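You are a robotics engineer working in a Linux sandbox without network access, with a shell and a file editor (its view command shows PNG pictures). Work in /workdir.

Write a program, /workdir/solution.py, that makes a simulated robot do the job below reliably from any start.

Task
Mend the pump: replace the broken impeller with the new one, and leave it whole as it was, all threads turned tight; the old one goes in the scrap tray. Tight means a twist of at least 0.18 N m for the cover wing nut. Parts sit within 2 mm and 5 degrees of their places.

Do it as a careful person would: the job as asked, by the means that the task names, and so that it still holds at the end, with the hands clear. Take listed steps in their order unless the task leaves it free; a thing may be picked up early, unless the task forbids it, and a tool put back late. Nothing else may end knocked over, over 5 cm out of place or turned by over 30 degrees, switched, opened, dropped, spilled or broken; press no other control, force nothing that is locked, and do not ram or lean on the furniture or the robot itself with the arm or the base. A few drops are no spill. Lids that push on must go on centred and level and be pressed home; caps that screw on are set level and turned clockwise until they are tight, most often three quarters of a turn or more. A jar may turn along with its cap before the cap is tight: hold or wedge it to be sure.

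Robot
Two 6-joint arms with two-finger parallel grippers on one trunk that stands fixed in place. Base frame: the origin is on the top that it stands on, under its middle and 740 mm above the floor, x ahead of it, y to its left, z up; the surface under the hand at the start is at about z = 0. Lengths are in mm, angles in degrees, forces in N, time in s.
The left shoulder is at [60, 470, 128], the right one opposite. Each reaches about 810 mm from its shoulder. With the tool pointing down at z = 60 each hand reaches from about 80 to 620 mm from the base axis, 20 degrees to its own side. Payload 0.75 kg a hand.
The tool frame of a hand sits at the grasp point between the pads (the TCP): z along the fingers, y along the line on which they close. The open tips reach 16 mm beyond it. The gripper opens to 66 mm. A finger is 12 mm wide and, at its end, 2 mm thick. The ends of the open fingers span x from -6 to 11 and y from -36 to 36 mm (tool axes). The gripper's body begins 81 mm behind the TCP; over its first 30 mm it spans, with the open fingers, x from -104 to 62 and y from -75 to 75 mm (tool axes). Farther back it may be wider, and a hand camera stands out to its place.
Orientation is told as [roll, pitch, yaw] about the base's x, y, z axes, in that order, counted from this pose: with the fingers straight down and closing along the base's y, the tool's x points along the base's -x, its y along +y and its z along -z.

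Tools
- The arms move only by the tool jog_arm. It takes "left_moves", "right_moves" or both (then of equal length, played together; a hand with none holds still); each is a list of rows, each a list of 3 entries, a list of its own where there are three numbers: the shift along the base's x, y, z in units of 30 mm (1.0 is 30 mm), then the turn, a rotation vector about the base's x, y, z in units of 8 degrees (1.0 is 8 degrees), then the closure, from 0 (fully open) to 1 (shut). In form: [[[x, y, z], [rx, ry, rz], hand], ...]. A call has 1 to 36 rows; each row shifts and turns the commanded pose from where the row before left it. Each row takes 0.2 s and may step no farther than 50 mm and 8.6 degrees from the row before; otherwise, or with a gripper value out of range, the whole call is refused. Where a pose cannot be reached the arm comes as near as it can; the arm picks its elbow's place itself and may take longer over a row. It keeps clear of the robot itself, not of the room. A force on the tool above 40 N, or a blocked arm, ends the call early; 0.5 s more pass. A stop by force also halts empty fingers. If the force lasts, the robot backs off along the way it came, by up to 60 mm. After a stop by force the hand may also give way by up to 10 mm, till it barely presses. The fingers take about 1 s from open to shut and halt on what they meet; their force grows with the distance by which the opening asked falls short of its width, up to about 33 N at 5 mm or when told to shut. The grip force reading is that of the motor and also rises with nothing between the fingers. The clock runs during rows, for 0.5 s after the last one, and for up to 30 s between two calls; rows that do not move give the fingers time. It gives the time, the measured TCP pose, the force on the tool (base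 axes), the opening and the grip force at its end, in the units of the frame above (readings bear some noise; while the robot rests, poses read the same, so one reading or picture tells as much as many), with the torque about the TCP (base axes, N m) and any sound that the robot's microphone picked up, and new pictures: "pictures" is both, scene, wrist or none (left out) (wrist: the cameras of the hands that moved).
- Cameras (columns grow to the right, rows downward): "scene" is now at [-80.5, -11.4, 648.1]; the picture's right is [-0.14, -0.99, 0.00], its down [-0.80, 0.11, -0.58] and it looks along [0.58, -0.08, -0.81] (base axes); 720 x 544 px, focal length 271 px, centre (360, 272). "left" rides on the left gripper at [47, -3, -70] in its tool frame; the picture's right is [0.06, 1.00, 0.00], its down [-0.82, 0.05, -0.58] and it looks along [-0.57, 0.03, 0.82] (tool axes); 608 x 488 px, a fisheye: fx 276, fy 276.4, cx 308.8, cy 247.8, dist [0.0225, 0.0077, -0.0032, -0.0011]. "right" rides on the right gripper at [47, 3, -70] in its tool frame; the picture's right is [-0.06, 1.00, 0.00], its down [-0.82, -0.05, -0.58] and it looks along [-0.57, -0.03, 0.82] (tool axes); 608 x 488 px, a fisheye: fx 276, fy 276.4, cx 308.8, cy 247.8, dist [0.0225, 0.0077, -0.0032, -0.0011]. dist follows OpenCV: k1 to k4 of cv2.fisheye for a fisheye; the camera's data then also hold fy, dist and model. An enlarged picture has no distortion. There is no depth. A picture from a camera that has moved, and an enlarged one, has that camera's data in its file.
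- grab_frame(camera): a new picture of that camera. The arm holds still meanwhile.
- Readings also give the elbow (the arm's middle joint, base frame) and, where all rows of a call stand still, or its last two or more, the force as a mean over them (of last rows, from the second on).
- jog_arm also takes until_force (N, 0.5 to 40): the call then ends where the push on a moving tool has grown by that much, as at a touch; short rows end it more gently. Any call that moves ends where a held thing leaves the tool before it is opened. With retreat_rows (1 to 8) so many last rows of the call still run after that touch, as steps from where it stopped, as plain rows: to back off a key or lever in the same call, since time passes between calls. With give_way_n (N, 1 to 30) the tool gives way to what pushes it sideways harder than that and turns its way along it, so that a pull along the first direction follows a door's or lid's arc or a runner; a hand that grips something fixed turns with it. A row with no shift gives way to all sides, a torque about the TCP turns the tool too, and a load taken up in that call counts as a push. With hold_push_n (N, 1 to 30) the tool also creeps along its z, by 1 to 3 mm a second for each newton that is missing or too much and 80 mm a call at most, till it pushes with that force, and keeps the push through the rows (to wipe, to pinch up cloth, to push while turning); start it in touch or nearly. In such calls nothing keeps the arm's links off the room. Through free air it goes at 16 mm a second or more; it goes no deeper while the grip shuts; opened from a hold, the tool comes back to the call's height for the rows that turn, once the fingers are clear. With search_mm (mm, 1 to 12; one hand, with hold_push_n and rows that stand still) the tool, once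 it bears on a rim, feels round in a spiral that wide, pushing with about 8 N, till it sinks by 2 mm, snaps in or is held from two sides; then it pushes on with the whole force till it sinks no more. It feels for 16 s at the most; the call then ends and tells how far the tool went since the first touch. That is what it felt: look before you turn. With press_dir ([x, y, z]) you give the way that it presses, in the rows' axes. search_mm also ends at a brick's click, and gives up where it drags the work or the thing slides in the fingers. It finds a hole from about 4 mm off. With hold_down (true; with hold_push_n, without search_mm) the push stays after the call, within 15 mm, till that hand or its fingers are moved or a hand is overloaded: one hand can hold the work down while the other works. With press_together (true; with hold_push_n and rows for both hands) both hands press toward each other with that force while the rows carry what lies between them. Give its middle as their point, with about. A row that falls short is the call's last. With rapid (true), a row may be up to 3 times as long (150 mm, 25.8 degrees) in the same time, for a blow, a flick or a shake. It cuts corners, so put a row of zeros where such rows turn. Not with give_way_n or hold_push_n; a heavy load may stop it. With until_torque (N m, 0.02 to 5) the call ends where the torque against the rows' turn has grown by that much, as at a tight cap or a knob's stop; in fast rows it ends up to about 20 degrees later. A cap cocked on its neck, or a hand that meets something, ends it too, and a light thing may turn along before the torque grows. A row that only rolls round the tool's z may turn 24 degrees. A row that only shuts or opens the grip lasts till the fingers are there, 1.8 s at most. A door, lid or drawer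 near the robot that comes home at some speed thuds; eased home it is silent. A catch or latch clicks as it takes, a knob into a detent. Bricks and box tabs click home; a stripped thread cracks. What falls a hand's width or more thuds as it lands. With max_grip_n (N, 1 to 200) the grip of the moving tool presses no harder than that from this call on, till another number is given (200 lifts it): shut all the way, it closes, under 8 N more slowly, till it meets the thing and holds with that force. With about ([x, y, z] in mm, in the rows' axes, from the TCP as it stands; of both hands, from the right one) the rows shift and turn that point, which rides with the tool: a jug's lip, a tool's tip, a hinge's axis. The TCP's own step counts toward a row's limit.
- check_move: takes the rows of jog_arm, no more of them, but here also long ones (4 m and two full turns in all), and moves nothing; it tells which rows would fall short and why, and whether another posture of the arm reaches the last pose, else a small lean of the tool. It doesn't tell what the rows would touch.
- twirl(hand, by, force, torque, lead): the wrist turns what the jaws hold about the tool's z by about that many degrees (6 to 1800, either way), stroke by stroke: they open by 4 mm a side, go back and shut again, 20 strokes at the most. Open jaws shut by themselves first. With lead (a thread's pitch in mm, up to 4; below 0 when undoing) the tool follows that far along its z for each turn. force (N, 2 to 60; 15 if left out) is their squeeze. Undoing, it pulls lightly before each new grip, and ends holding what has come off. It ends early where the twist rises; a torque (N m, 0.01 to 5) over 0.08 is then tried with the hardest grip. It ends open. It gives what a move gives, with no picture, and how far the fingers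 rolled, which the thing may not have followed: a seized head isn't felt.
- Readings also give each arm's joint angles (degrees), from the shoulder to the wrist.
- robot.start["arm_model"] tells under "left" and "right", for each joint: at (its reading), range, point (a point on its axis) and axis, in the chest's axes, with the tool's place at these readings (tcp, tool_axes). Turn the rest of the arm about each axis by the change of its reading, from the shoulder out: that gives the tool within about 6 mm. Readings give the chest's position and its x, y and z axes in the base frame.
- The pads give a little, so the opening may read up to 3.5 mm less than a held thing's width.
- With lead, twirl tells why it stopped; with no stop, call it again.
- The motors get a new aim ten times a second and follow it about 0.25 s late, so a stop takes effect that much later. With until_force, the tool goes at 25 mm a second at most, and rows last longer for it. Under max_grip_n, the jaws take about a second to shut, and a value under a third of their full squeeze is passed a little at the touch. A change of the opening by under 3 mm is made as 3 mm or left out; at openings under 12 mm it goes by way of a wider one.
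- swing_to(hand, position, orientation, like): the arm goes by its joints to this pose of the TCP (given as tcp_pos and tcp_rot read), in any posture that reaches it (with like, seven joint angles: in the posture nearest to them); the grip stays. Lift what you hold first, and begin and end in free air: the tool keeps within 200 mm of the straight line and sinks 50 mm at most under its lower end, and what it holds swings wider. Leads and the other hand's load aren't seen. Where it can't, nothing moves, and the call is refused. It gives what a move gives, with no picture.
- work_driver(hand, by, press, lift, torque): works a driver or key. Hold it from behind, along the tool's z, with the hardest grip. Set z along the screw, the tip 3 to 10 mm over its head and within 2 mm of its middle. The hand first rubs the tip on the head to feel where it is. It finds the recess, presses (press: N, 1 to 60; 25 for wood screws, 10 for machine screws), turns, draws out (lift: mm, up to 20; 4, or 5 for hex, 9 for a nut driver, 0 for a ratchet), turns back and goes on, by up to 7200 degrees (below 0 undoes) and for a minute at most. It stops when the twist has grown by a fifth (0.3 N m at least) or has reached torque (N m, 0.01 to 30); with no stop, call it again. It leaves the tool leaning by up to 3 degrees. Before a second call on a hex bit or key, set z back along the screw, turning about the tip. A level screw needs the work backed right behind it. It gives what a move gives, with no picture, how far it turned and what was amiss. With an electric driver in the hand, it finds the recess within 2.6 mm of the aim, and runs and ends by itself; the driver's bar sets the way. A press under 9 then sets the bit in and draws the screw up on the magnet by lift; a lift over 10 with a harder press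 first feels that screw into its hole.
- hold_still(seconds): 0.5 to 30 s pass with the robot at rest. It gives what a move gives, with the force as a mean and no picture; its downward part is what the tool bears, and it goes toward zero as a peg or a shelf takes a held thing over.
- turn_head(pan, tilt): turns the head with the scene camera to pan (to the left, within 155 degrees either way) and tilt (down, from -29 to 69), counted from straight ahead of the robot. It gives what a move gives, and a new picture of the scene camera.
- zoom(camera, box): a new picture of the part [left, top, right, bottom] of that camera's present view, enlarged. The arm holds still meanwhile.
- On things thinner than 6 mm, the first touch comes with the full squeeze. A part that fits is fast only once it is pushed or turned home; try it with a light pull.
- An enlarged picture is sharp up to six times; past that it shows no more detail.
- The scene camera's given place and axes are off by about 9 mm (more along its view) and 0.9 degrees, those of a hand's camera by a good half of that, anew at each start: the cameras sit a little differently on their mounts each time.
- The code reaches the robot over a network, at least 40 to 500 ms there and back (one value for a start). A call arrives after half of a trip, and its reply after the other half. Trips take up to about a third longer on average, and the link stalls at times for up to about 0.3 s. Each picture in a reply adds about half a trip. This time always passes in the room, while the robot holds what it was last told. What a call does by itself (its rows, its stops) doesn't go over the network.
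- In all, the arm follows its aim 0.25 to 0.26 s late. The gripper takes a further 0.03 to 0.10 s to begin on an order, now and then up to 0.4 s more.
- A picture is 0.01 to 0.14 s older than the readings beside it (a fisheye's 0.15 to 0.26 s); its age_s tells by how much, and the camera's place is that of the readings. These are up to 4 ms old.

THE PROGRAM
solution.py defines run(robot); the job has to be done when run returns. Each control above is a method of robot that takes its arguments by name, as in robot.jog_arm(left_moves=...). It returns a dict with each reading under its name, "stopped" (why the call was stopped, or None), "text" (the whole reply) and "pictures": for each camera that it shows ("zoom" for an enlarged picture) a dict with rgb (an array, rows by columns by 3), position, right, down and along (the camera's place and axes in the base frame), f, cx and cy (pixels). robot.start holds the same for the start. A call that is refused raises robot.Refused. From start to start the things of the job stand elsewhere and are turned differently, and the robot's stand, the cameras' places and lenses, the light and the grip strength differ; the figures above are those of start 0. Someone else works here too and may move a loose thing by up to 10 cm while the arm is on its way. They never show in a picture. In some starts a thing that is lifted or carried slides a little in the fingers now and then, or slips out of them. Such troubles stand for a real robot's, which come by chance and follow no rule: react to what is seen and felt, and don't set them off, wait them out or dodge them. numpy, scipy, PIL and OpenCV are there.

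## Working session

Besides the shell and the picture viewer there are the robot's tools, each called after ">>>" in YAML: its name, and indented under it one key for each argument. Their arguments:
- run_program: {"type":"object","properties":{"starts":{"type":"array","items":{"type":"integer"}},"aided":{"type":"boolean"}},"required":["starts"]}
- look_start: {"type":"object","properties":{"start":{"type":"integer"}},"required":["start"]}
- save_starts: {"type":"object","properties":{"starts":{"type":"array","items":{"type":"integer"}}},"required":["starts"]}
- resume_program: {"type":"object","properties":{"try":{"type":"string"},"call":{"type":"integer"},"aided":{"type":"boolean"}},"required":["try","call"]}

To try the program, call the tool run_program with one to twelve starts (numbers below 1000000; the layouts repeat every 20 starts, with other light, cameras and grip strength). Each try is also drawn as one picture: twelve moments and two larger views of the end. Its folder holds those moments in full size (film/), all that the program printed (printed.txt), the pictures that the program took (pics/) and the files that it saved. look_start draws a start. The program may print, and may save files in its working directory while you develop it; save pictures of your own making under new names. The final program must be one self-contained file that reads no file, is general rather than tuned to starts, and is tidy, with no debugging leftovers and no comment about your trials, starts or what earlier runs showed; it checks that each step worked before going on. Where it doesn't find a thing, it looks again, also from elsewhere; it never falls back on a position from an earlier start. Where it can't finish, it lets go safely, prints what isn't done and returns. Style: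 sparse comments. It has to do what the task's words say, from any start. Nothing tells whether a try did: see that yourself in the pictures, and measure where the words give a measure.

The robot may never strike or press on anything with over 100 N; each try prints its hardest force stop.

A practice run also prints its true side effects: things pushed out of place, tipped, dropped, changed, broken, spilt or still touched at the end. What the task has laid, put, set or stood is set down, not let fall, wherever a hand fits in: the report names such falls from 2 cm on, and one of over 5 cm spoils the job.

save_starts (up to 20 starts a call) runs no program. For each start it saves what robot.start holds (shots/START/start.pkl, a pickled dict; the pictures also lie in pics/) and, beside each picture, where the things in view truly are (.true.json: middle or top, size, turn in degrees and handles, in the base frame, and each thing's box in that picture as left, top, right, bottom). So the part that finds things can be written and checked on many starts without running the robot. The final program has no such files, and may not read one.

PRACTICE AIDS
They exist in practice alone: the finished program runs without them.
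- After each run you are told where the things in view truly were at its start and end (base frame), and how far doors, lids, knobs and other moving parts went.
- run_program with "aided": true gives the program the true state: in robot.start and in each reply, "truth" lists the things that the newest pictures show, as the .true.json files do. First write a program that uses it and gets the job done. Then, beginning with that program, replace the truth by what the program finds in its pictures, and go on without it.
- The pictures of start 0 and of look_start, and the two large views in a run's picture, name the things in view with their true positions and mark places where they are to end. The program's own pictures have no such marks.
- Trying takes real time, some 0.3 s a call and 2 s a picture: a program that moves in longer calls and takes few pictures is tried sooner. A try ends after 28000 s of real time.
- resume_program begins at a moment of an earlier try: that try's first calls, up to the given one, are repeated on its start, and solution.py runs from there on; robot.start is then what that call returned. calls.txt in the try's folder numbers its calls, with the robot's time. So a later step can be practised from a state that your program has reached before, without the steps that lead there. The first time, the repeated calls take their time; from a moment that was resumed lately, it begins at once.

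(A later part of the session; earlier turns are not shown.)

```bash
cd /workdir; cat src/c_sight.py src/d_parts.py
```

```text
from a_base import *


class Shape:
    """The edges of a thing, and the solids that hide edges."""

    def __init__(self, step):
        self.step = step
        self.points, self.tangents = np.zeros((0, 3)), np.zeros((0, 3))
        self.faces = np.zeros((0, 2, 4))
        self.walls, self.rounds, self.hulls = [], [], []

    def _add(self, points, tangents, faces=((0, 0, 0, 1), (0, 0, 0, -1))):
        self.points, self.tangents = np.vstack([self.points, points]), np.vstack([self.tangents, tangents])
        self.faces = np.vstack([self.faces, np.tile(faces, (len(points), 1, 1))])

    def ring(self, r, z, x=0.0, y=0.0, least=20):
        a = np.linspace(0, 2 * np.pi, max(least, int(2 * np.pi * r / self.step)), endpoint=False)
        self._add(np.c_[x + r * np.cos(a), y + r * np.sin(a), z + 0 * a], np.c_[-np.sin(a), np.cos(a), 0 * a])

    def line(self, *corners, **between):
        for a, b in zip(np.array(corners[:-1], float), np.array(corners[1:], float)):
            n = max(1, round(norm(b - a) / self.step))
            self._add(a + np.outer((np.arange(n) + 0.5) / n, b - a), np.tile(unit(b - a), (n, 1)), **between)

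    def frame(self, x, y, z):
        self.line((-x, -y, z), (x, -y, z), (x, y, z), (-x, y, z), (-x, -y, z))

    def round(self, r, low, high, x=0.0, bore=0.0, outline=True):
        self.rounds.append((x, r, bore, low, high))
        if outline:
            self.walls.append((x, r, low, high))

    def hull(self, corners, outline=False):
        solid = ConvexHull(corners)
        self.hulls.append(np.unique(solid.equations.round(6), axis=0))
        for (i, k), j in np.ndenumerate(solid.neighbors if outline else []):
            if j > i and norm(solid.equations[i] - solid.equations[j]) > 1e-2:
                self.line(*solid.points[np.sort(np.delete(solid.simplices[i], k))], faces=solid.equations[[i, j]])

    def block(self, low, high, outline=False):
        self.hull(list(itertools.product(*zip(low, high))), outline)

    def edges(self, eye):
        shown = (self.faces @ np.r_[eye, 1]).prod(1) < 0
        points, tangents = [self.points[shown]], [self.tangents[shown]]
        for x, r, low, high in self.walls:
            d = eye[:2] - (x, 0)
            if norm(d) > 1.1 * r:
                n = max(2, round((high - low) / self.step))
                for side in (1, -1):
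                    a = np.arctan2(d[1], d[0]) + side * np.arccos(r / norm(d))
                    z = low + (high - low) * (np.arange(n) + 0.5) / n
                    points.append(np.c_[x + r * np.cos(a) + 0 * z, r * np.sin(a) + 0 * z, z])
                    tangents.append(np.tile([0, 0, 1.0], (n, 1)))
        return np.vstack(points), np.vstack(tangents)

    def hides(self, eye, points, skin=0.25):
        d = points - eye
        d = np.where(np.abs(d) < 1e-9, 1e-9, d)
        hidden = np.zeros(len(points), bool)
        for x, r, bore, low, high in self.rounds:
            o = eye[:2] - (x, 0)
            a, b = (d[:, :2] ** 2).sum(1), d[:, :2] @ o
            root = np.sqrt(np.maximum(b * b - a * (o @ o - (r - skin) ** 2), 0))
            ends = (np.array([[low + skin], [high - skin]]) - eye[2]) / d[:, 2]
            enter = np.maximum(np.maximum((-b - root) / a, ends.min(0)), 0)
            leave = np.minimum(np.minimum((-b + root) / a, ends.max(0)), 1)
            widest = np.maximum(a * enter ** 2 + 2 * b * enter, a * leave ** 2 + 2 * b * leave) + o @ o
            hidden |= (enter < leave) & (widest > (bore + skin) ** 2 * (bore > 0))
        for planes in self.hulls:
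            rate = d @ planes[:, :3].T + 1e-12
            t = -(planes[:, :3] @ eye + planes[:, 3] + skin) / rate
            hidden |= np.where(rate < 0, t, 0).max(1).clip(0) < np.where(rate > 0, t, 1).min(1).clip(None, 1)
        return hidden


class View:
    """A picture, the pose of its camera, and the (shape, pose) pairs that stand in front of things."""

    BINS = 12

    def __init__(self, picture, T, blinds=()):
        self.T, self.rgb, self.blinds = T, picture['rgb'], list(blinds)
        self.f = np.array([picture['f'], picture.get('fy', picture['f'])])
        self.centre = np.array([picture['cx'], picture['cy']]) - 0.5
        self.dist = np.r_[np.array(picture['dist'])[::-1], 1] if picture.get('model') == 'fisheye' else None
        self.size = np.array(self.rgb.shape[1::-1])
        self.image = cv2.GaussianBlur(np.sqrt(self.rgb.astype(np.float32) + 8) * 16, (0, 0), 0.8)
        self._maps = {}

    def project(self, points):
        p = (np.asarray(points, float) - self.T[:3, 3]) @ self.T[:3, :3]
        if self.dist is None:
            return p[..., :2] / np.maximum(p[..., 2:], 1e-3) * self.f + self.centre
        r = np.hypot(p[..., 0], p[..., 1]) + 1e-9
        t = np.minimum(np.arctan2(r, p[..., 2]), 1.5)
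        return p[..., :2] * (t * np.polyval(self.dist, t * t) / r)[..., None] * self.f + self.centre

    def ray(self, pixels):
        m = (np.asarray(pixels, float) - self.centre) / self.f
        r = np.linalg.norm(m, axis=-1, keepdims=True) + 1e-9
        t = np.arctan(r)
        for _ in range(8 * (self.dist is not None)):
            t = r / np.polyval(self.dist, np.minimum(t * t, 2.2))
        return np.concatenate([m * np.sin(t) / r, np.cos(t)], -1) @ self.T[:3, :3].T

    def on_plane(self, pixels, z):
        d = self.ray(pixels)
        return self.T[:3, 3] + d * (z - self.T[2, 3]) / np.minimum(d[..., 2:], -1e-3)

    def scale(self, p):
        return self.f[0] / norm(p - self.T[:3, 3])

    def inside(self, pixels, rim=4):
        ok = ((pixels > rim) & (pixels < self.size - 1 - rim)).all(-1)
        return ok if self.dist is None else ok & (np.linalg.norm(pixels - self.centre, axis=-1) < 300 - rim)

    def clear(self, points, others=(), skin=0.25):
        """Which of these points nothing hides."""
        seen = self.inside(self.project(points))
        for items, margin in ((others, skin), (self.blinds, -0.4)):
            for shape, T in items:
                back = inv(T)
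                seen &= ~shape.hides(apply(back, self.T[:3, 3]), apply(back, points), margin)
        return seen

    def outline(self, items, others=()):
        """Visible edge points of the items, with their pixels and the edges' normals in the picture."""
        points, tangents = [], []
        for shape, T in items:
            p, t = shape.edges(apply(inv(T), self.T[:3, 3]))
            points.append(apply(T, p))
            tangents.append(t @ T[:3, :3].T)
        points, tangents = np.vstack(points), np.vstack(tangents)
        seen = self.clear(points, list(items) + list(others))
        points, pixels = points[seen], self.project(points[seen])
        along = self.project(points + 0.1 * tangents[seen]) - pixels
        along /= np.linalg.norm(along, axis=1, keepdims=True) + 1e-9
        return points, pixels, np.c_[-along[:, 1], along[:, 0]]

    def sample(self, image, pixels):
        pixels = pixels.astype(np.float32)
        return cv2.remap(image, pixels[..., 0], pixels[..., 1], cv2.INTER_LINEAR, borderMode=cv2.BORDER_REPLICATE)

    def match(self, pixels, normals, reach):
        """For each pixel, the offset along its normal to the likeliest edge, and a weight."""
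        o = np.arange(-np.ceil(reach) - 1, np.ceil(reach) + 1.01, 0.5)
        across = pixels[:, None] + o[None, :, None] * normals[:, None]
        along = np.c_[normals[:, 1], -normals[:, 0]][:, None]
        profile = sum(self.sample(self.image, across + k * along) for k in (-1, 0, 1)) / 3
        o, slope = o[2:-2], np.linalg.norm(profile[:, 3:-1] - profile[:, 1:-3], axis=2)
        peaks = np.zeros_like(slope)
        peaks[:, 1:-1] = slope[:, 1:-1] * ((slope[:, 1:-1] >= slope[:, :-2]) & (slope[:, 1:-1] > slope[:, 2:]))
        merit = np.sqrt(np.minimum(peaks, 40)) * np.exp(-0.5 * (o / (0.6 * reach)) ** 2) * (peaks > 3.5)
        rows, best = np.arange(len(slope)), np.clip(merit.argmax(1), 1, len(o) - 2)
        a, b, c = (slope[rows, best + k] for k in (-1, 0, 1))
        offset = o[best] + 0.25 * np.clip((a - c) / np.minimum(a - 2 * b + c, -1e-6), -2, 2)
        return offset, (merit.max(1) > 0) * np.minimum(b / 15, 1)

    def edge_maps(self, spread):
        """How much each pixel's surroundings look like an edge, for each direction of the edge's normal."""
        if spread not in self._maps:
            dx, dy = cv2.Sobel(self.image, -1, 1, 0) / 8, cv2.Sobel(self.image, -1, 0, 1) / 8
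            maps = []
            for a in np.arange(self.BINS) * np.pi / self.BINS:
                across = np.linalg.norm(dx * np.cos(a) + dy * np.sin(a), axis=2)
                along = np.linalg.norm(dy * np.cos(a) - dx * np.sin(a), axis=2)
                edge = np.clip((across - 2 * along - 1) / 6, 0, 1).astype(np.float32)
                maps.append(cv2.GaussianBlur(cv2.dilate(edge, np.ones((spread, spread))), (0, 0), 0.3 + spread / 3))
            self._maps[spread] = np.array(maps) - 0.5 * np.roll(maps, self.BINS // 2, 0)
        return self._maps[spread]

    def score(self, pixels, normals, spread=3):
        """The edge likeness of outlines, given as pixels of shape (tries, points, 2)."""
        bins = np.round(np.arctan2(normals[:, 1], normals[:, 0]) / np.pi * self.BINS).astype(int) % self.BINS
        at = np.clip(pixels + 0.5, 0, self.size - 1).astype(int)
        return self.edge_maps(spread)[bins, at[..., 1], at[..., 0]].mean(-1)


class Fit:
    def __init__(self, T, share=0.0, information=None):
        self.T, self.quality, self.information = T, share, information


def quality(found):
    return found.quality


def carried(items, T):
    return [(shape, T @ local) for shape, local in items]


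def fit(views, items, T, sigma, reaches=(3, 2, 1.2, 0.8, 0.5), others=(), least=50):
    """Moves a rigid group of items onto the edges in the views; sigma and the result are in the group's own axes."""
    prior, stiffness = T, np.diag(1 / np.asarray(sigma, float) ** 2)
    for reach in reaches:
        marks = []
        for view in views:
            points, pixels, normals = view.outline(carried(items, T), others)
            if len(points) > 5:
                span = max(2.0, reach * view.scale(points.mean(0)))
                offset, weight = view.match(pixels, normals, span)
                marks.append((view, apply(inv(T), points), pixels + offset[:, None] * normals, normals, weight, span))
        if not marks:
            return Fit(T)
        for _ in range(3):
            H, b, hits = np.zeros((6, 6)), stiffness @ gap(inv(prior) @ T, np.eye(4)), []
            for view, local, target, normals, weight, span in marks:
                r, *moved = (((view.project(apply(T, local + d)) - target) * normals).sum(1)
                             for d in np.vstack([np.zeros(3), 0.01 * np.eye(3)]))
                slope = (np.array(moved) - r).T / 0.01
                J = np.hstack([slope, np.radians(np.cross(local, slope))])
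                w = 16 * weight / (span ** 2 + 16 * r ** 2)
                H += J.T @ (J * w[:, None])
                b += J.T @ (w * r)
                hits.append((np.abs(r) < 0.45 * span) & (weight > 0))
            T = T @ nudge(-np.linalg.solve(H + stiffness, b))
    hits = np.concatenate(hits)
    return Fit(T, hits.sum() / max(len(hits), least), H)


def best_few(scores, places, count, apart):
    picked = []
    scores = np.array(scores, float)
    while len(picked) < count and scores.max() > 0:
        picked.append(int(scores.argmax()))
        scores[np.linalg.norm(places - places[picked[-1]], axis=1) < apart] = 0
    return picked


def slide(view, items, T, reach, count=3, others=()):
    """Poses at which the outline, shifted in the picture by up to reach pixels, lies best on edges."""
    _, pixels, normals = view.outline(carried(items, T), others)
    if len(pixels) < 10:
        return []
    shifts = np.array(list(itertools.product(np.arange(-reach, reach + 1, 2), repeat=2)))
    middle, found = pixels.mean(0), []
    for k in best_few(view.score(pixels + shifts[:, None], normals, 5), shifts, count, 8):
        turn = turn_onto(view.ray(middle), view.ray(middle + shifts[k]))
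        found.append(pose(view.T[:3, 3] - turn @ view.T[:3, 3], turn) @ T)
    return found


def sweep(view, items, poses, radius, count=3, others=()):
    """The best of the poses, each shifted along the table by up to radius."""
    distance = norm(poses[0][:3, 3] - view.T[:3, 3])
    grain, cells = max(0.6, 1.4 * distance / view.f[0]), int(radius / (0.1 * distance)) + 1
    half = radius / cells
    shifts = np.array(list(itertools.product(np.arange(-half, half + grain / 2, grain), repeat=2)))
    tries = []
    for T, x, y in itertools.product(poses, *[np.arange(half - radius, radius, 2 * half)] * 2):
        T = pose((x, y, 0)) @ T
        points, pixels, normals = view.outline(carried(items, T), others)
        if len(points) > 30:
            some = np.linspace(0, len(points) - 1, min(len(points), 120)).astype(int)
            slope = np.array([view.project(points[some] + d) - pixels[some] for d in np.eye(3)[:2]])
            scores = view.score(pixels[some] + np.tensordot(shifts, slope, 1), normals[some])
            tries += [(scores[k], pose((*shifts[k], 0)) @ T) for k in best_few(scores, shifts, 2, 4 * grain)]
    if not tries:
        return []
    places = np.array([apply(T, [[12, 0, 0], [0, 0, 12]]).ravel() for _, T in tries])
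    return [tries[k][1] for k in best_few([score for score, _ in tries], places, count, 6 * grain)]


def best_fit(view, items, starts, sigma, others=()):
    fits = [fit([view], items, T, sigma, others=others) for T in starts]
    return max(fits, key=quality, default=Fit(pose()))


def scan(view, items, T, sigma, radius, turns=(0,), others=()):
    """Fits the items near T; unless that fits well, also tries them shifted and turned."""
    found = fit([view], items, T, sigma, others=others)
    if found.quality < 0.8:
        starts = sweep(view, items, [T @ spun(angle) for angle in turns], radius, others=others)
        found = max(found, best_fit(view, items, starts, sigma, others), key=quality)
    return found


from c_sight import *


def finger_edges(width):
    s = Shape(2.0)
    for side in (1, -1):
        for chain in ([(9.24, 0.37, 14.45), (20.41, 25.4, -42)], [(10.1, 0, 9.45), (19.62, 5.78, -42)],
                      [(10.11, 0, 15.45), (-1.53, 0, 15.45), (-24.94, 6.51, -50)]):
            s.line(*[(x, side * (width / 2 + y), z) for x, y, z in chain])
    return s


def finger_solids(width):
    tip, waist, root = (-1.5, 10.1, 0, 1.2, 15.5), (-22, 20.4, 5.7, 25.4, -42), (-28, 31, 6.5, 33, -50)
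    s = Shape(1)
    for side in (1, -1):
        for cuts in ((tip, waist), (waist, root, root[:4] + (-85,))):
            s.hull([(x, side * (width / 2 + y), cut[4]) for cut in cuts for x in cut[:2] for y in cut[2:4]])
    return s


def body_shape():
    s = Shape(2.5)
    s.frame(79.8, 59.7, 6.3)
    for r, z in ((42.95, 56), (42.95, 105), (39.15, 105), (38.1, 104), (33.85, 100), (33.85, 58.2)):
        s.ring(r, z)
    s.round(42.95, 56, 100, bore=33.85)
    s.round(42.95, 100, 105, bore=38.4, outline=False)
    s.round(42.95, 56, 58.2, outline=False)
    for k in (1, -1):
        s.block((k * 41, -9.9, 90), (k * 69.9, 9.9, 103.8), True)
    s.block((-35, -52, 0), (35, 45, 45))
    s.block((10, 33, 62), (36, 78, 92))
    return s


def pin_shape(low, high):
    s = Shape(0.5)
    s.ring(2.03, high)
    s.ring(2.98, high - 1.05)
    s.round(2.98, low, high - 1.05)
    return s


def tray_shape():
    s = Shape(4)
    for k in range(4):
        for half, z in ((65, 35), (62, 35), (64, 0)):
            s.line(*apply(spun(90 * k), [(half, -52, z), (half, 52, z)]))
        s.hull(apply(spun(90 * k), list(itertools.product((62, 65), (-62, 62), (0, 35)))))
    s.block((-63, -63, 0), (63, 63, 4))
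    return s


def nut_shape():
    s = Shape(1)
    for r, z in ((7.82, 0), (7.82, 9.05), (3.33, 9.05)):
        s.ring(r, z)
    s.round(7.82, 0, 9.05)
    wing = ((4.8, 8.6), (11.4, 18.9), (14.6, 19.5), (17.4, 17.8), (17.9, 12.2), (11.7, 4.2), (7, 3.3))
    for k in (1, -1):
        s.hull([(k * x, y, z) for x, z in wing for y in (2, -2)], True)
    return s


def cover_shape():
    s = Shape(2)
    for r, z in ((43, 5), (16.1, 40), (11.8, 40)):
        s.ring(r, z)
    s.round(43, 0, 5, outline=False)
    s.round(16, 5, 40, bore=11.8, outline=False)
    for k in (1, -1):
        s.line((k * 42.5, 9.8, 5), (k * 70, 9.8, 5), (k * 70, -9.8, 5), (k * 42.5, -9.8, 5))
        s.ring(3.93, 5, k * 60)
    s.block((-70, -9.8, 0), (70, 9.8, 5))
    return s


def screen_shape():
    s = Shape(1.5)
    s.ring(37.3, 2.5)
    s.ring(5.05, 24)
    s.round(37.3, 0, 2.5, outline=False)
    s.round(7.1, 2.5, 21.5)
    for count, r in ((10, 12.8), (16, 20.6), (22, 28.4)):
        for a in np.linspace(0, 2 * np.pi, count, endpoint=False):
            s.ring(2.5, 2.5, r * np.cos(a), r * np.sin(a), least=6)
    return s


def cap_shape():
    s = Shape(1)
    for r, z in ((7, 14), (8.95, 12.5), (8.95, 0)):
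        s.ring(r, z)
    s.round(8.95, 0, 12.5)
    return s


def impeller_shape(vanes):
    s = Shape(1.5)
    for r, z in ((28, 2.5), (9, 24), (3.3, 24)):
        s.ring(r, z)
    s.round(28, 0, 2.5, outline=False)
    s.round(9, 2.5, 24)
    vane = [(x, y, z) for x, top in ((9, 13.7), (27.9, 11.6)) for y in (1.25, -1.25) for z in (2, top)]
    for k in range(vanes):
        s.hull(apply(spun(60 * k), vane), True)
    return s


class Thing:
    """period: the turn after which it looks the same; redness: the range of log(red / green) on its patch."""

    redness, patch, floor = (-9, 9), (0, 0), 0

    def __init__(self):
        self.T, self.lost = pose((250, 0, 0)), True

    def items(self):
        return [(self.shape, pose())]

    def turns(self):
        return np.arange(0, self.period, min(20, 400 / self.radius))

    def has_its_colour(self, view, T):
        a = np.linspace(0, 2 * np.pi, 24)
        points = apply(T, np.c_[self.patch[0] * np.cos(a), self.patch[0] * np.sin(a), self.patch[1] + 0 * a])
        colour = np.log(view.sample(view.rgb, view.project(points)[None])[0] + 4.0)
        return self.redness[0] < np.median(colour[:, 0] - colour[:, 1]) < self.redness[1]


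class Tray(Thing):
    name, shape, radius, height, period = 'scrap tray', tray_shape(), 85, 35, 90
    redness, patch = (0.5, 9), (35, 4)


class Part(Thing):
    """tip, twist, ahead: how it is gripped; entry: how far over its seat it meets its guide;
    bite: how far it goes on from there unhindered."""

    twist, ahead, bite = 0, 3.0, 4.5

    def __init__(self, x=0.0, mounted=True):
        super().__init__()
        self.seat = pose((x, 0, self.level))
        self.local = self.seat if mounted else None
        self.grasp = inv(spun(self.twist) @ pose((self.ahead, 0, self.tip + 15.5), DOWN))


class Nut(Part):
    name, shape, radius, height, period = 'wing nut', nut_shape(), 18, 20, 180
    level, entry, tip, opening, width, ahead, bite = 110, 8.2, 2.2, 43, 14.3, 0.1, 1.2

    def off_the_cover(self, T):
        return up(max(self.level + 1.3 - T[2, 3], 0)) @ T


class Cover(Part):
    name, shape, radius, height, period = 'cover', cover_shape(), 70, 40, 180
    level, entry, tip, opening, width, twist = 105, 13.2, 20, 50, 31, 90


class Screen(Part):
    name, shape, radius, height, period = 'lint screen', screen_shape(), 38, 24, 180
    level, entry, tip, opening, width = 100, 5, 9, 32, 12.5


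class Cap(Part):
    name, shape, radius, height, period = 'red cap', cap_shape(), 9, 14, 1
    level, entry, tip, opening, width = 84, 8.1, 3, 30, 16.5
    redness, patch = (0.3, 9), (7.5, 13.5)


class NewImpeller(Part):
    name, shape, radius, height, period = 'new impeller', impeller_shape(6), 28, 24, 60
    level, entry, tip, opening, width = 60, 32.1, 16, 30, 16.5
    redness, patch, floor = (-9, 0.17), (6, 24), 3


class OldImpeller(NewImpeller):
    name, shape, period = 'broken impeller', impeller_shape(0), 1
    redness = (0.1, 0.6)


class Pump(Thing):
    name, shape, radius, height, period = 'pump', body_shape(), 85, 145, 360
    stud, shaft = pin_shape(104, 118.2), pin_shape(60, 92.1)

    def __init__(self, parts):
        super().__init__()
        self.parts = parts

    def items(self):
        mounted = [part for part in self.parts if part.local is not None]
        lid = max([part.level for part in mounted if part.radius > 35], default=0)
        return ([(self.shape, pose()), (self.shaft, pose())] + [(self.stud, pose((x, 0, 0))) for x in (60, -60)]
                + [(part.shape, part.local) for part in mounted if part.level >= lid])
```

```bash
cd /workdir; cat src/e_hand.py src/f_find.py
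```

```text
from b_arm import *
from d_parts import *


def camera_pose(picture):
    return pose(picture['position'], nearest_rotation(np.stack([picture[k] for k in ('right', 'down', 'along')], 1)))


def whitener(found, floor, about):
    """Weights for a fitted pose's error, with a least uncertainty that holds about the given point."""
    lever = np.eye(6)
    lever[:3, 3:] = np.radians(np.cross(about, np.eye(3)).T)
    spread = 4 * np.linalg.inv(found.information + 1e-4 * np.eye(6)) + lever @ np.diag(floor) ** 2 @ lever.T
    return np.linalg.cholesky(np.linalg.inv(spread)).T


class Hand(Arm):
    """An arm with its camera, calibrated on the fingers and on the pump."""

    def __init__(self, link, side):
        super().__init__(link, side)
        self.mount = self.given_mount = inv(self.reported) @ camera_pose(link.robot.start['pictures'][side])
        self.sightings, self.finger_sighting, self.calibrated = [], None, False
        self.part, self.grasp, self.way_back = None, None, []
        self.home = np.r_[250, 360 * np.sign(self.shoulder[1]), 220, 0, 0, 0]
        self.home[5] = self.bearing(self.home)

    def view(self, picture, q=None):
        return View(picture, self.tool(q) @ self.mount, [(finger_solids(self.width), self.tool(q))])

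    def look(self):
        return self.view(self.link.call('grab_frame', camera=self.side)['pictures'][self.side])

    def peer(self, p, radius):
        """An enlarged view round a point."""
        view = self.view(self.link.robot.start['pictures'][self.side])
        box = zoom_box(view, p, radius)
        return self.view(self.link.call('zoom', camera=self.side, box=box)['pictures']['zoom'])

    def find_fingers(self, pictures):
        views = [View(picture, self.mount) for picture in pictures]
        items = [(finger_edges(self.width), pose())]
        starts = [pose()]
        if self.finger_sighting is None:
            points, _, normals = views[0].outline(items)
            shifts = np.array(list(itertools.product(np.arange(-22, 23, 2.0), repeat=3)))
            scores = sum(view.score(view.project(points + shifts[:, None]), normals, 5) for view in views)
            starts = [pose(shifts[k]) for k in best_few(scores, shifts, 4, 5)]
        found = max((fit(views, items, T, [9, 9, 9, 0.7, 0.7, 0.7]) for T in starts), key=quality)
        note(self.side, 'fingers', found.quality)
        if found.quality > GOOD:
            self.finger_sighting = (inv(self.mount) @ found.T, whitener(found, [0.15, 0.1, 0.3, 0.1, 0.15, 0.4], [4, 0, 10]))
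            self.mount = inv(found.T) @ self.mount
        return found

    def adjust(self, pump):
        """Fits the joints' zero points, the arm's foot and the camera's mount to all sightings."""
        def unpack(x):
            return x[:6], x[6:9], self.given_mount @ nudge(x[9:])

        def errors(x):
            offsets, base, mount = unpack(x)
            out = [x / ([3] * 6 + [15, 15, 2] + [7] * 3 + [0.6] * 3)]
            if self.finger_sighting:
                out.append(self.finger_sighting[1] @ gap(inv(mount @ self.finger_sighting[0]), np.eye(4)))
            for q, seen, weight in self.sightings:
                out.append(weight @ gap(inv(pose(base) @ self.chain.forward(q + offsets) @ mount @ seen) @ pump, np.eye(4)))
            return np.concatenate(out)

        solved = least_squares(errors, np.zeros(15), loss='soft_l1', f_scale=2)
        self.offsets, self.base, self.mount = unpack(solved.x)
        return norm(solved.fun[15:]) / np.sqrt(max(len(solved.fun) - 15, 1))

    def circle(self, middle):
        """Pictures of a point from several sides, each with the joint angles at which it was taken."""
        bearing, shots = self.bearing(middle), []
        for yaw, out, aside, height in ((0, 0, 0, 105), (-65, 0, 14, 95), (-130, -6, -8, 95), (-40, -16, 0, 130),
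                                        (20, 12, 0, 85), (65, 0, -14, 95), (130, -6, 8, 95), (90, -8, 14, 100)):
            axis = rz(bearing) @ rot([aside, out, 0]) @ [0, 0, 1]
            for back in np.arange(0, 0.5, 0.04):
                d = unit(axis - back * rz(bearing)[:, 0])
                spec = tool_spec(pose(middle + height * d, turn_onto([0, 0, 1], d) @ rz(bearing + yaw) @ DOWN), bearing + yaw)
                if self.reaches(spec, 12):
                    break
            self.go(spec)
            shots.append((self.link.call('grab_frame', camera=self.side)['pictures'][self.side], self.q))
        return shots

    def sight(self, shot, items, pump, radius):
        view, sigma, reaches = self.view(*shot), [30, 30, 30, 6, 6, 6], (6, 4, 3, 2, 1.2, 0.8, 0.5)
        fits = [fit([view], items, pump, sigma, reaches)]
        if fits[0].quality < 0.75:
            starts = sweep(view, items, [pump @ spun(angle) for angle in (0, -4, 4)], radius, 4)
            fits += [fit([view], items, T, sigma, reaches) for T in starts]
            for _ in range(2):
                fits = [fit([view], items, found.T, sigma, reaches) for found in sorted(fits, key=quality)[-3:]]
        found = max(fits, key=quality)
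        note(self.side, 'cal', round(found.quality, 2), gap(found.T @ up(100), pump @ up(100)))
        return found.quality, (shot[1], inv(view.T) @ found.T, whitener(found, [0.25] * 3 + [0.1] * 3, [0, 0, 100]))

    def calibrate(self, items, pump, shots):
        self.sightings, best = [], 0.0
        self.find_fingers([picture for picture, _ in shots])
        self.adjust(pump)
        for shot in shots:
            merit, sighting = self.sight(shot, items, pump, 50)
            if merit > best:
                best, self.sightings = merit, [sighting]
            if best > 0.78:
                break
        for _ in range(2 * (best > GOOD)):
            self.adjust(pump)
            seen = [self.sight(shot, items, pump, 12) for shot in shots]
            self.sightings = [sighting for merit, sighting in seen if merit > max(GOOD, 0.8 * best)]
        misfit = self.adjust(pump)
        note(self.side, 'misfit', misfit, self.offsets, self.base, gap(inv(self.given_mount) @ self.mount, np.eye(4)))
        self.calibrated = len(self.sightings) >= 5 and misfit < 2.5 and self.finger_sighting is not None

    def distance(self, T):
        return norm(T[:2, 3] - (self.shoulder + self.base)[:2])

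    def spec_for(self, T, grasp, period, yaw=None):
        """The tool's spec for a part at T, which may be turned by whole periods to bring the tool near this yaw."""
        yaw = self.bearing(T[:3, 3]) if yaw is None else yaw
        off = tool_spec(T @ inv(grasp), yaw)[5] - yaw
        return tool_spec(T @ spun(wrap(off, period) - off) @ inv(grasp), yaw)

    def rise(self, height):
        """Goes straight up; returns by how much it fell short."""
        goal = above(self.spec(), height)
        self.glide(goal)
        return goal[2] - self.spec()[2]

    def travel(self, goal, skyline=160.0):
        """Goes up, across and down, with all that hangs below the tool over the skyline."""
        here = self.spec()
        hang = max(16.0, self.grasp[2, 3] + 2 if self.part else 0)
        way = [np.r_[spec[:2], max(spec[2], skyline + hang), spec[3:]] for spec in (here, here, goal, goal)]
        if norm(goal[:2] - here[:2]) < 15 and abs(goal[5] - here[5]) < 10:
            way = []
        self.go(*map(self.within_reach, way + [goal]))

    def venture(self, q):
        """Goes by the joints, and remembers the way back."""
        self.way_back.append(self.q)
        self.shift(q)

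    def park(self):
        while self.way_back:
            self.shift(self.way_back[-1])
            self.way_back.pop()
        if norm(self.spec()[:3] - self.home[:3]) > 30:
            self.travel(self.home)

    def flat_joints(self, p, contact):
        """Joint angles that bring a point of the tool to p, with the fingers pointing outward and nearly level."""
        def joints(x):
            return np.r_[x[:3], 0, x[3], -self.offsets[5] - self.offsets[3]]

        def errors(x):
            T = self.tool(joints(x))
            return np.r_[apply(T, contact) - p, 200 * (T[2, 2] + np.sin(np.radians(13)))]

        return joints(least_squares(errors, [self.sign * self.bearing(p), -20, 120, -40]).x)


class Head:
    def __init__(self, link):
        self.link, self.picture = link, link.robot.start['pictures']['scene']

    def look(self, **turn):
        reply = self.link.call('turn_head', **turn) if turn else self.link.call('grab_frame', camera='scene')
        self.picture = reply['pictures']['scene']
        return View(self.picture, camera_pose(self.picture))

    def peer(self, p, radius):
        view = View(self.picture, camera_pose(self.picture))
        return View(self.link.call('zoom', camera='scene', box=zoom_box(view, p, radius))['pictures']['zoom'], view.T)


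def zoom_box(view, p, radius):
    half = np.clip(radius * view.scale(p), view.size[0] / 12, view.size[1] / 2 - 1)
    half = np.array([half * (view.size[0] / view.size[1] if view.dist is None else 1), half])
    middle = np.clip(view.project(p), half, view.size - half - 1)
    return [int(v) for v in (*(middle - half), *(middle + half))]


class Link:
    def __init__(self, robot):
        self.robot, self.heard = robot, ''
        self.hands = [Hand(self, side) for side in ('left', 'right')]
        self.head = Head(self)

    def call(self, name, **arguments):
        reply = getattr(self.robot, name)(**arguments)
        self.heard += reply['text'].partition('heard:')[2].partition('\n')[0]
        for hand in self.hands:
            if hand.side + '_tcp_pos' in reply:
                hand.read(reply)
        return reply


from e_hand import *


class Bench:
    """What is known of the things on the table, and the ways to find them."""

    def __init__(self, robot):
        self.link = Link(robot)
        self.hands, self.head = self.link.hands, self.link.head
        self.nuts, self.cover, self.screen, self.cap = [Nut(60), Nut(-60)], Cover(), Screen(), Cap()
        self.old, self.new = OldImpeller(), NewImpeller(mounted=False)
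        self.parts = self.nuts + [self.cover, self.screen, self.cap, self.old, self.new]
        self.pump, self.tray = Pump(self.parts), Tray()

    def other(self, hand):
        return self.hands[hand is self.hands[0]]

    def lying(self, but=None):
        busy = [but] + [hand.part for hand in self.hands]
        return [part for part in self.parts if part.local is None and not part.lost and part not in busy]

    def in_the_way(self, thing):
        return [] if thing is self.pump or self.pump.lost else carried(self.pump.items(), self.pump.T)

    def examine(self, thing, centre, radius):
        """Looks for a thing in an enlarged scene picture round a point on the table."""
        view = self.head.peer(centre + [0, 0, thing.height / 2], radius + 1.3 * thing.radius)
        others = self.in_the_way(thing)
        starts = sweep(view, thing.items(), [upright(centre, angle) for angle in thing.turns()], radius, 4, others)
        found = best_fit(view, thing.items(), starts, [10, 10, 8, 1, 1, 8], others)
        keep('examine', view, thing=type(thing).__name__, T=found.T, quality=found.quality)
        note('examine', thing.name, centre, round(found.quality, 2), found.T[:3, 3], round(heading(found.T)), thing.has_its_colour(view, found.T))
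        if found.quality > GOOD and thing.has_its_colour(view, found.T):
            middle = np.array([0, 0, 0.6 * thing.height])
            T = upright(view.on_plane(view.project(apply(found.T, middle)), middle[2] + thing.floor) - middle, heading(found.T))
            if all(norm(part.T[:2, 3] - T[:2, 3]) > 15 for part in self.lying(thing)):
                return T
        return None

    def hunt(self, thing):
        """Searches the table with the scene camera: the likeliest places first, then outward from where it last was."""
        for hand in self.hands:
            hand.park()
        grid = np.array(list(itertools.product(range(-40, 500, 100), range(-400, 401, 100), [2])), float)
        grid = grid[np.argsort(np.linalg.norm(grid - thing.T[:3, 3], axis=1))]
        for turn in ({}, {'pan': 25, 'tilt': 60}, {'pan': -25, 'tilt': 60}):
            view, places = self.head.look(**turn), []
            if thing.radius > 20:
                poses = [upright((250, y, 0), angle) for y in (-220, 220) for angle in range(0, min(thing.period, 180), 12)]
                likely = sweep(view, thing.items(), poses, 220, 12, self.in_the_way(thing))
                places = [(T[:3, 3] + [0, 0, 2], 20) for T in likely if thing.has_its_colour(view, T)]
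            for centre, radius in places + [(centre, 55) for centre in grid if view.inside(view.project(centre))]:
                T = self.examine(thing, centre, radius)
                if T is not None:
                    thing.T, thing.lost = T, False
                    return
        raise Failed('the %s cannot be found' % thing.name)

    def need(self, thing):
        if thing.lost:
            self.hunt(thing)
        return thing.T

    def seat(self, part):
        return self.need(self.pump) @ (part.seat if part.local is None else part.local)

    def able_hands(self, part, T):
        """The hands that can work at the part's seat, the one nearest to T first."""
        able = [hand for hand in self.hands
                if hand.reaches(above(hand.spec_for(self.seat(part), part.grasp, 1), part.entry + 12), 4)]
        able = able or [min(self.hands, key=lambda hand: hand.distance(self.seat(part)))]
        return sorted(able, key=lambda hand: hand.distance(T))

    def hand_for(self, part, T):
        return self.able_hands(part, T)[0]

    def sight_pump(self, hand):
        """The pump's pose as this hand's camera sees it now."""
        view = hand.look()
        if hand.part:
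            view.blinds.append((hand.part.shape, hand.tool() @ hand.grasp))
        if self.other(hand).way_back:
            view.blinds.append((finger_solids(0), self.other(hand).tool()))
        found = scan(view, self.pump.items(), self.pump.T, [4, 4, 1, 0.3, 0.3, 3], 14, (0, -4, 4, -8, 8))
        keep('pump', view, T=found.T, quality=found.quality)
        note('pump', round(found.quality, 2), gap(found.T @ up(105), self.pump.T @ up(105)))
        if found.quality < GOOD:
            self.pump.lost = True
            raise Failed('the pump is not where it was')
        T = levelled(found.T, 105)
        self.pump.T = upright(T[:3, 3] * [1, 1, 0], heading(T))
        return T

    def sight_part(self, hand, part, T, radius, sigma=(4, 4, 1.5, 0.4, 0.4, 8)):
        view = hand.peer(apply(T, [0, 0, part.height / 2]), 1.15 * part.radius + radius)
        found = scan(view, part.items(), T, sigma, radius, wrap(part.turns(), part.period))
        keep('part', view, thing=type(part).__name__, T=found.T, quality=found.quality)
        note('part', part.name, round(found.quality, 2), gap(found.T, T))
        return found.T if found.quality > GOOD and part.has_its_colour(view, found.T) else None

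    def sight_held(self, hand):
        """Measures how the part lies in the fingers."""
        part, T = hand.part, hand.tool() @ hand.grasp
        if hand.width < part.width - 5:
            raise Failed('the %s has slipped out' % part.name)
        view, sigma = hand.peer(apply(T, [0, 0, part.height / 2]), 1.1 * part.radius + 10), [3, 3, 2, 2, 2, 6]
        found = fit([view], part.items(), T, sigma)
        if found.quality < 0.72:
            swung = [hand.tool() @ nudge([0, 0, 12, 0, angle, 0]) @ up(-12) @ hand.grasp for angle in (0, -7, 7, -15, 15, -25, 25)]
            starts = [start for S in swung for start in slide(view, part.items(), S, int(4 * view.scale(T[:3, 3])) * 2, 1)]
            found = max(found, best_fit(view, part.items(), starts, [3, 3, 3, 4, 4, 8]), key=quality)
        keep('held', view, thing=type(part).__name__, T=found.T, quality=found.quality)
        note('held', part.name, round(found.quality, 2), gap(inv(hand.tool()) @ found.T, hand.grasp), 'width', hand.width)
        if found.quality > GOOD:
            hand.grasp = inv(hand.tool()) @ found.T
        return found.quality > GOOD

    def survey(self, part):
        """Points on the table, and how far each is from anything but bare wood."""
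        view = self.head.look()
        x, y = np.meshgrid(np.arange(-60, 480, 4.0), np.arange(-440, 440, 4.0), indexing='ij')
        points = np.stack([x, y, 0 * x], -1)
        pixels = view.project(points)
        hue = np.diff(np.log(view.sample(cv2.GaussianBlur(view.rgb.astype(np.float32), (0, 0), 1), pixels) + 6), axis=-1)
        seen = view.inside(pixels)
        bare = seen & (np.linalg.norm(hue - np.median(hue[seen & (x < 250) & (abs(y) < 330)], 0), axis=-1) < 0.2)
        room = 4 * cv2.distanceTransform(np.pad(bare, 1).astype(np.uint8), cv2.DIST_L2, 5)[1:-1, 1:-1]
        keep('spot', view, bare=bare)
        points, room = points.reshape(-1, 3), room.ravel()
        for thing in self.lying(part) + [self.pump]:
            room = np.minimum(room, np.linalg.norm(points - thing.T[:3, 3], axis=1) - thing.radius - 8)
        return points, room

    def best_spot(self, points, room, part, hands):
        size, middle = max(part.radius, 18), self.pump.T[:3, 3]
        reach = np.array([np.linalg.norm((points - hand.shoulder - hand.base)[:, :2], axis=1) for hand in hands])
        cost = np.abs(reach - 310).max(0) + 0.6 * np.linalg.norm(points - middle, axis=1)
        cost += 8 * np.maximum(size + 28 - room, 0) + 3 * np.abs(points[:, 0] - np.clip(points[:, 0], 50, middle[0]))
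        usable = ((room > size + 10) & (reach.min(0) > 215) & (reach.max(0) < 555)
                  & (np.linalg.norm(points, axis=1) > 125) & (points[:, 0] < middle[0] + 70))
        for p in points[usable][np.argsort(cost[usable])]:
            specs = [hand.spec_for(pose(p), part.grasp, 1) for hand in hands]
            if all(self.clearance(hand, spec) > 0 and hand.reaches(spec, 10) for hand, spec in zip(hands, specs)):
                return p
        return None

    def free_spot(self, part, hands):
        """A bare place at which these hands can set the part down; room is left for the cover and for a handover."""
        points, room = self.survey(part)
        later = [(self.new, self.hands)] if len(hands) == 1 else []
        if self.cover.local is not None and part is not self.cover:
            later.append((self.cover, [self.hand_for(self.cover, self.pump.T)]))
        rooms = [room]
        for thing, users in later[::-1]:
            p = self.best_spot(points, rooms[-1], thing, users)
            if p is not None:
                rooms.append(np.minimum(rooms[-1], np.linalg.norm(points - p, axis=1) - thing.radius - 14))
        spots = (self.best_spot(points, room, part, hands) for room in rooms[::-1])
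        return next((p for p in spots if p is not None), None)

    def clearance(self, hand, spec):
        """How far the gripper's body stays from the pump and from the head's post."""
        nuts = [((nut.seat[0, 3], 0, 120 if nut.local is None else 138), 22) for nut in self.nuts]
        posts = nuts + [((0, 0, 108), 50), ((0, 0, 126 if self.cover.local is None else 148), 24)]
        gaps = []
        for top, radius in [(apply(self.pump.T, p), r) for p, r in posts] + [(hand.base + [0, 0, 700], 40)]:
            p = apply(inv(tool_pose(spec)), top)
            gaps.append(max(p[2] + 81, norm(p[:2] - np.clip(p[:2], (-104, -75), (62, 75))) - radius))
        return min(gaps)

    def stance(self, hand, part, T, near):
        """The yaw at which there is room to grip a part on the table."""
        def cost(period, spec):
            return max(-self.clearance(hand, spec), 0) + abs(spec[5] - near) / 100 + 3 * (period != part.period)

        middle = hand.bearing(T[:3, 3])
        ways = [(period, hand.spec_for(T, part.grasp, period, yaw)) for yaw in np.r_[near, middle + np.arange(-150, 151, 15)]
                for period in (part.period, 180 if isinstance(part, Nut) else 1)]
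        return min((way for way in ways if abs(way[1][5] - middle) < 163), key=lambda way: cost(*way))[1][5]
```

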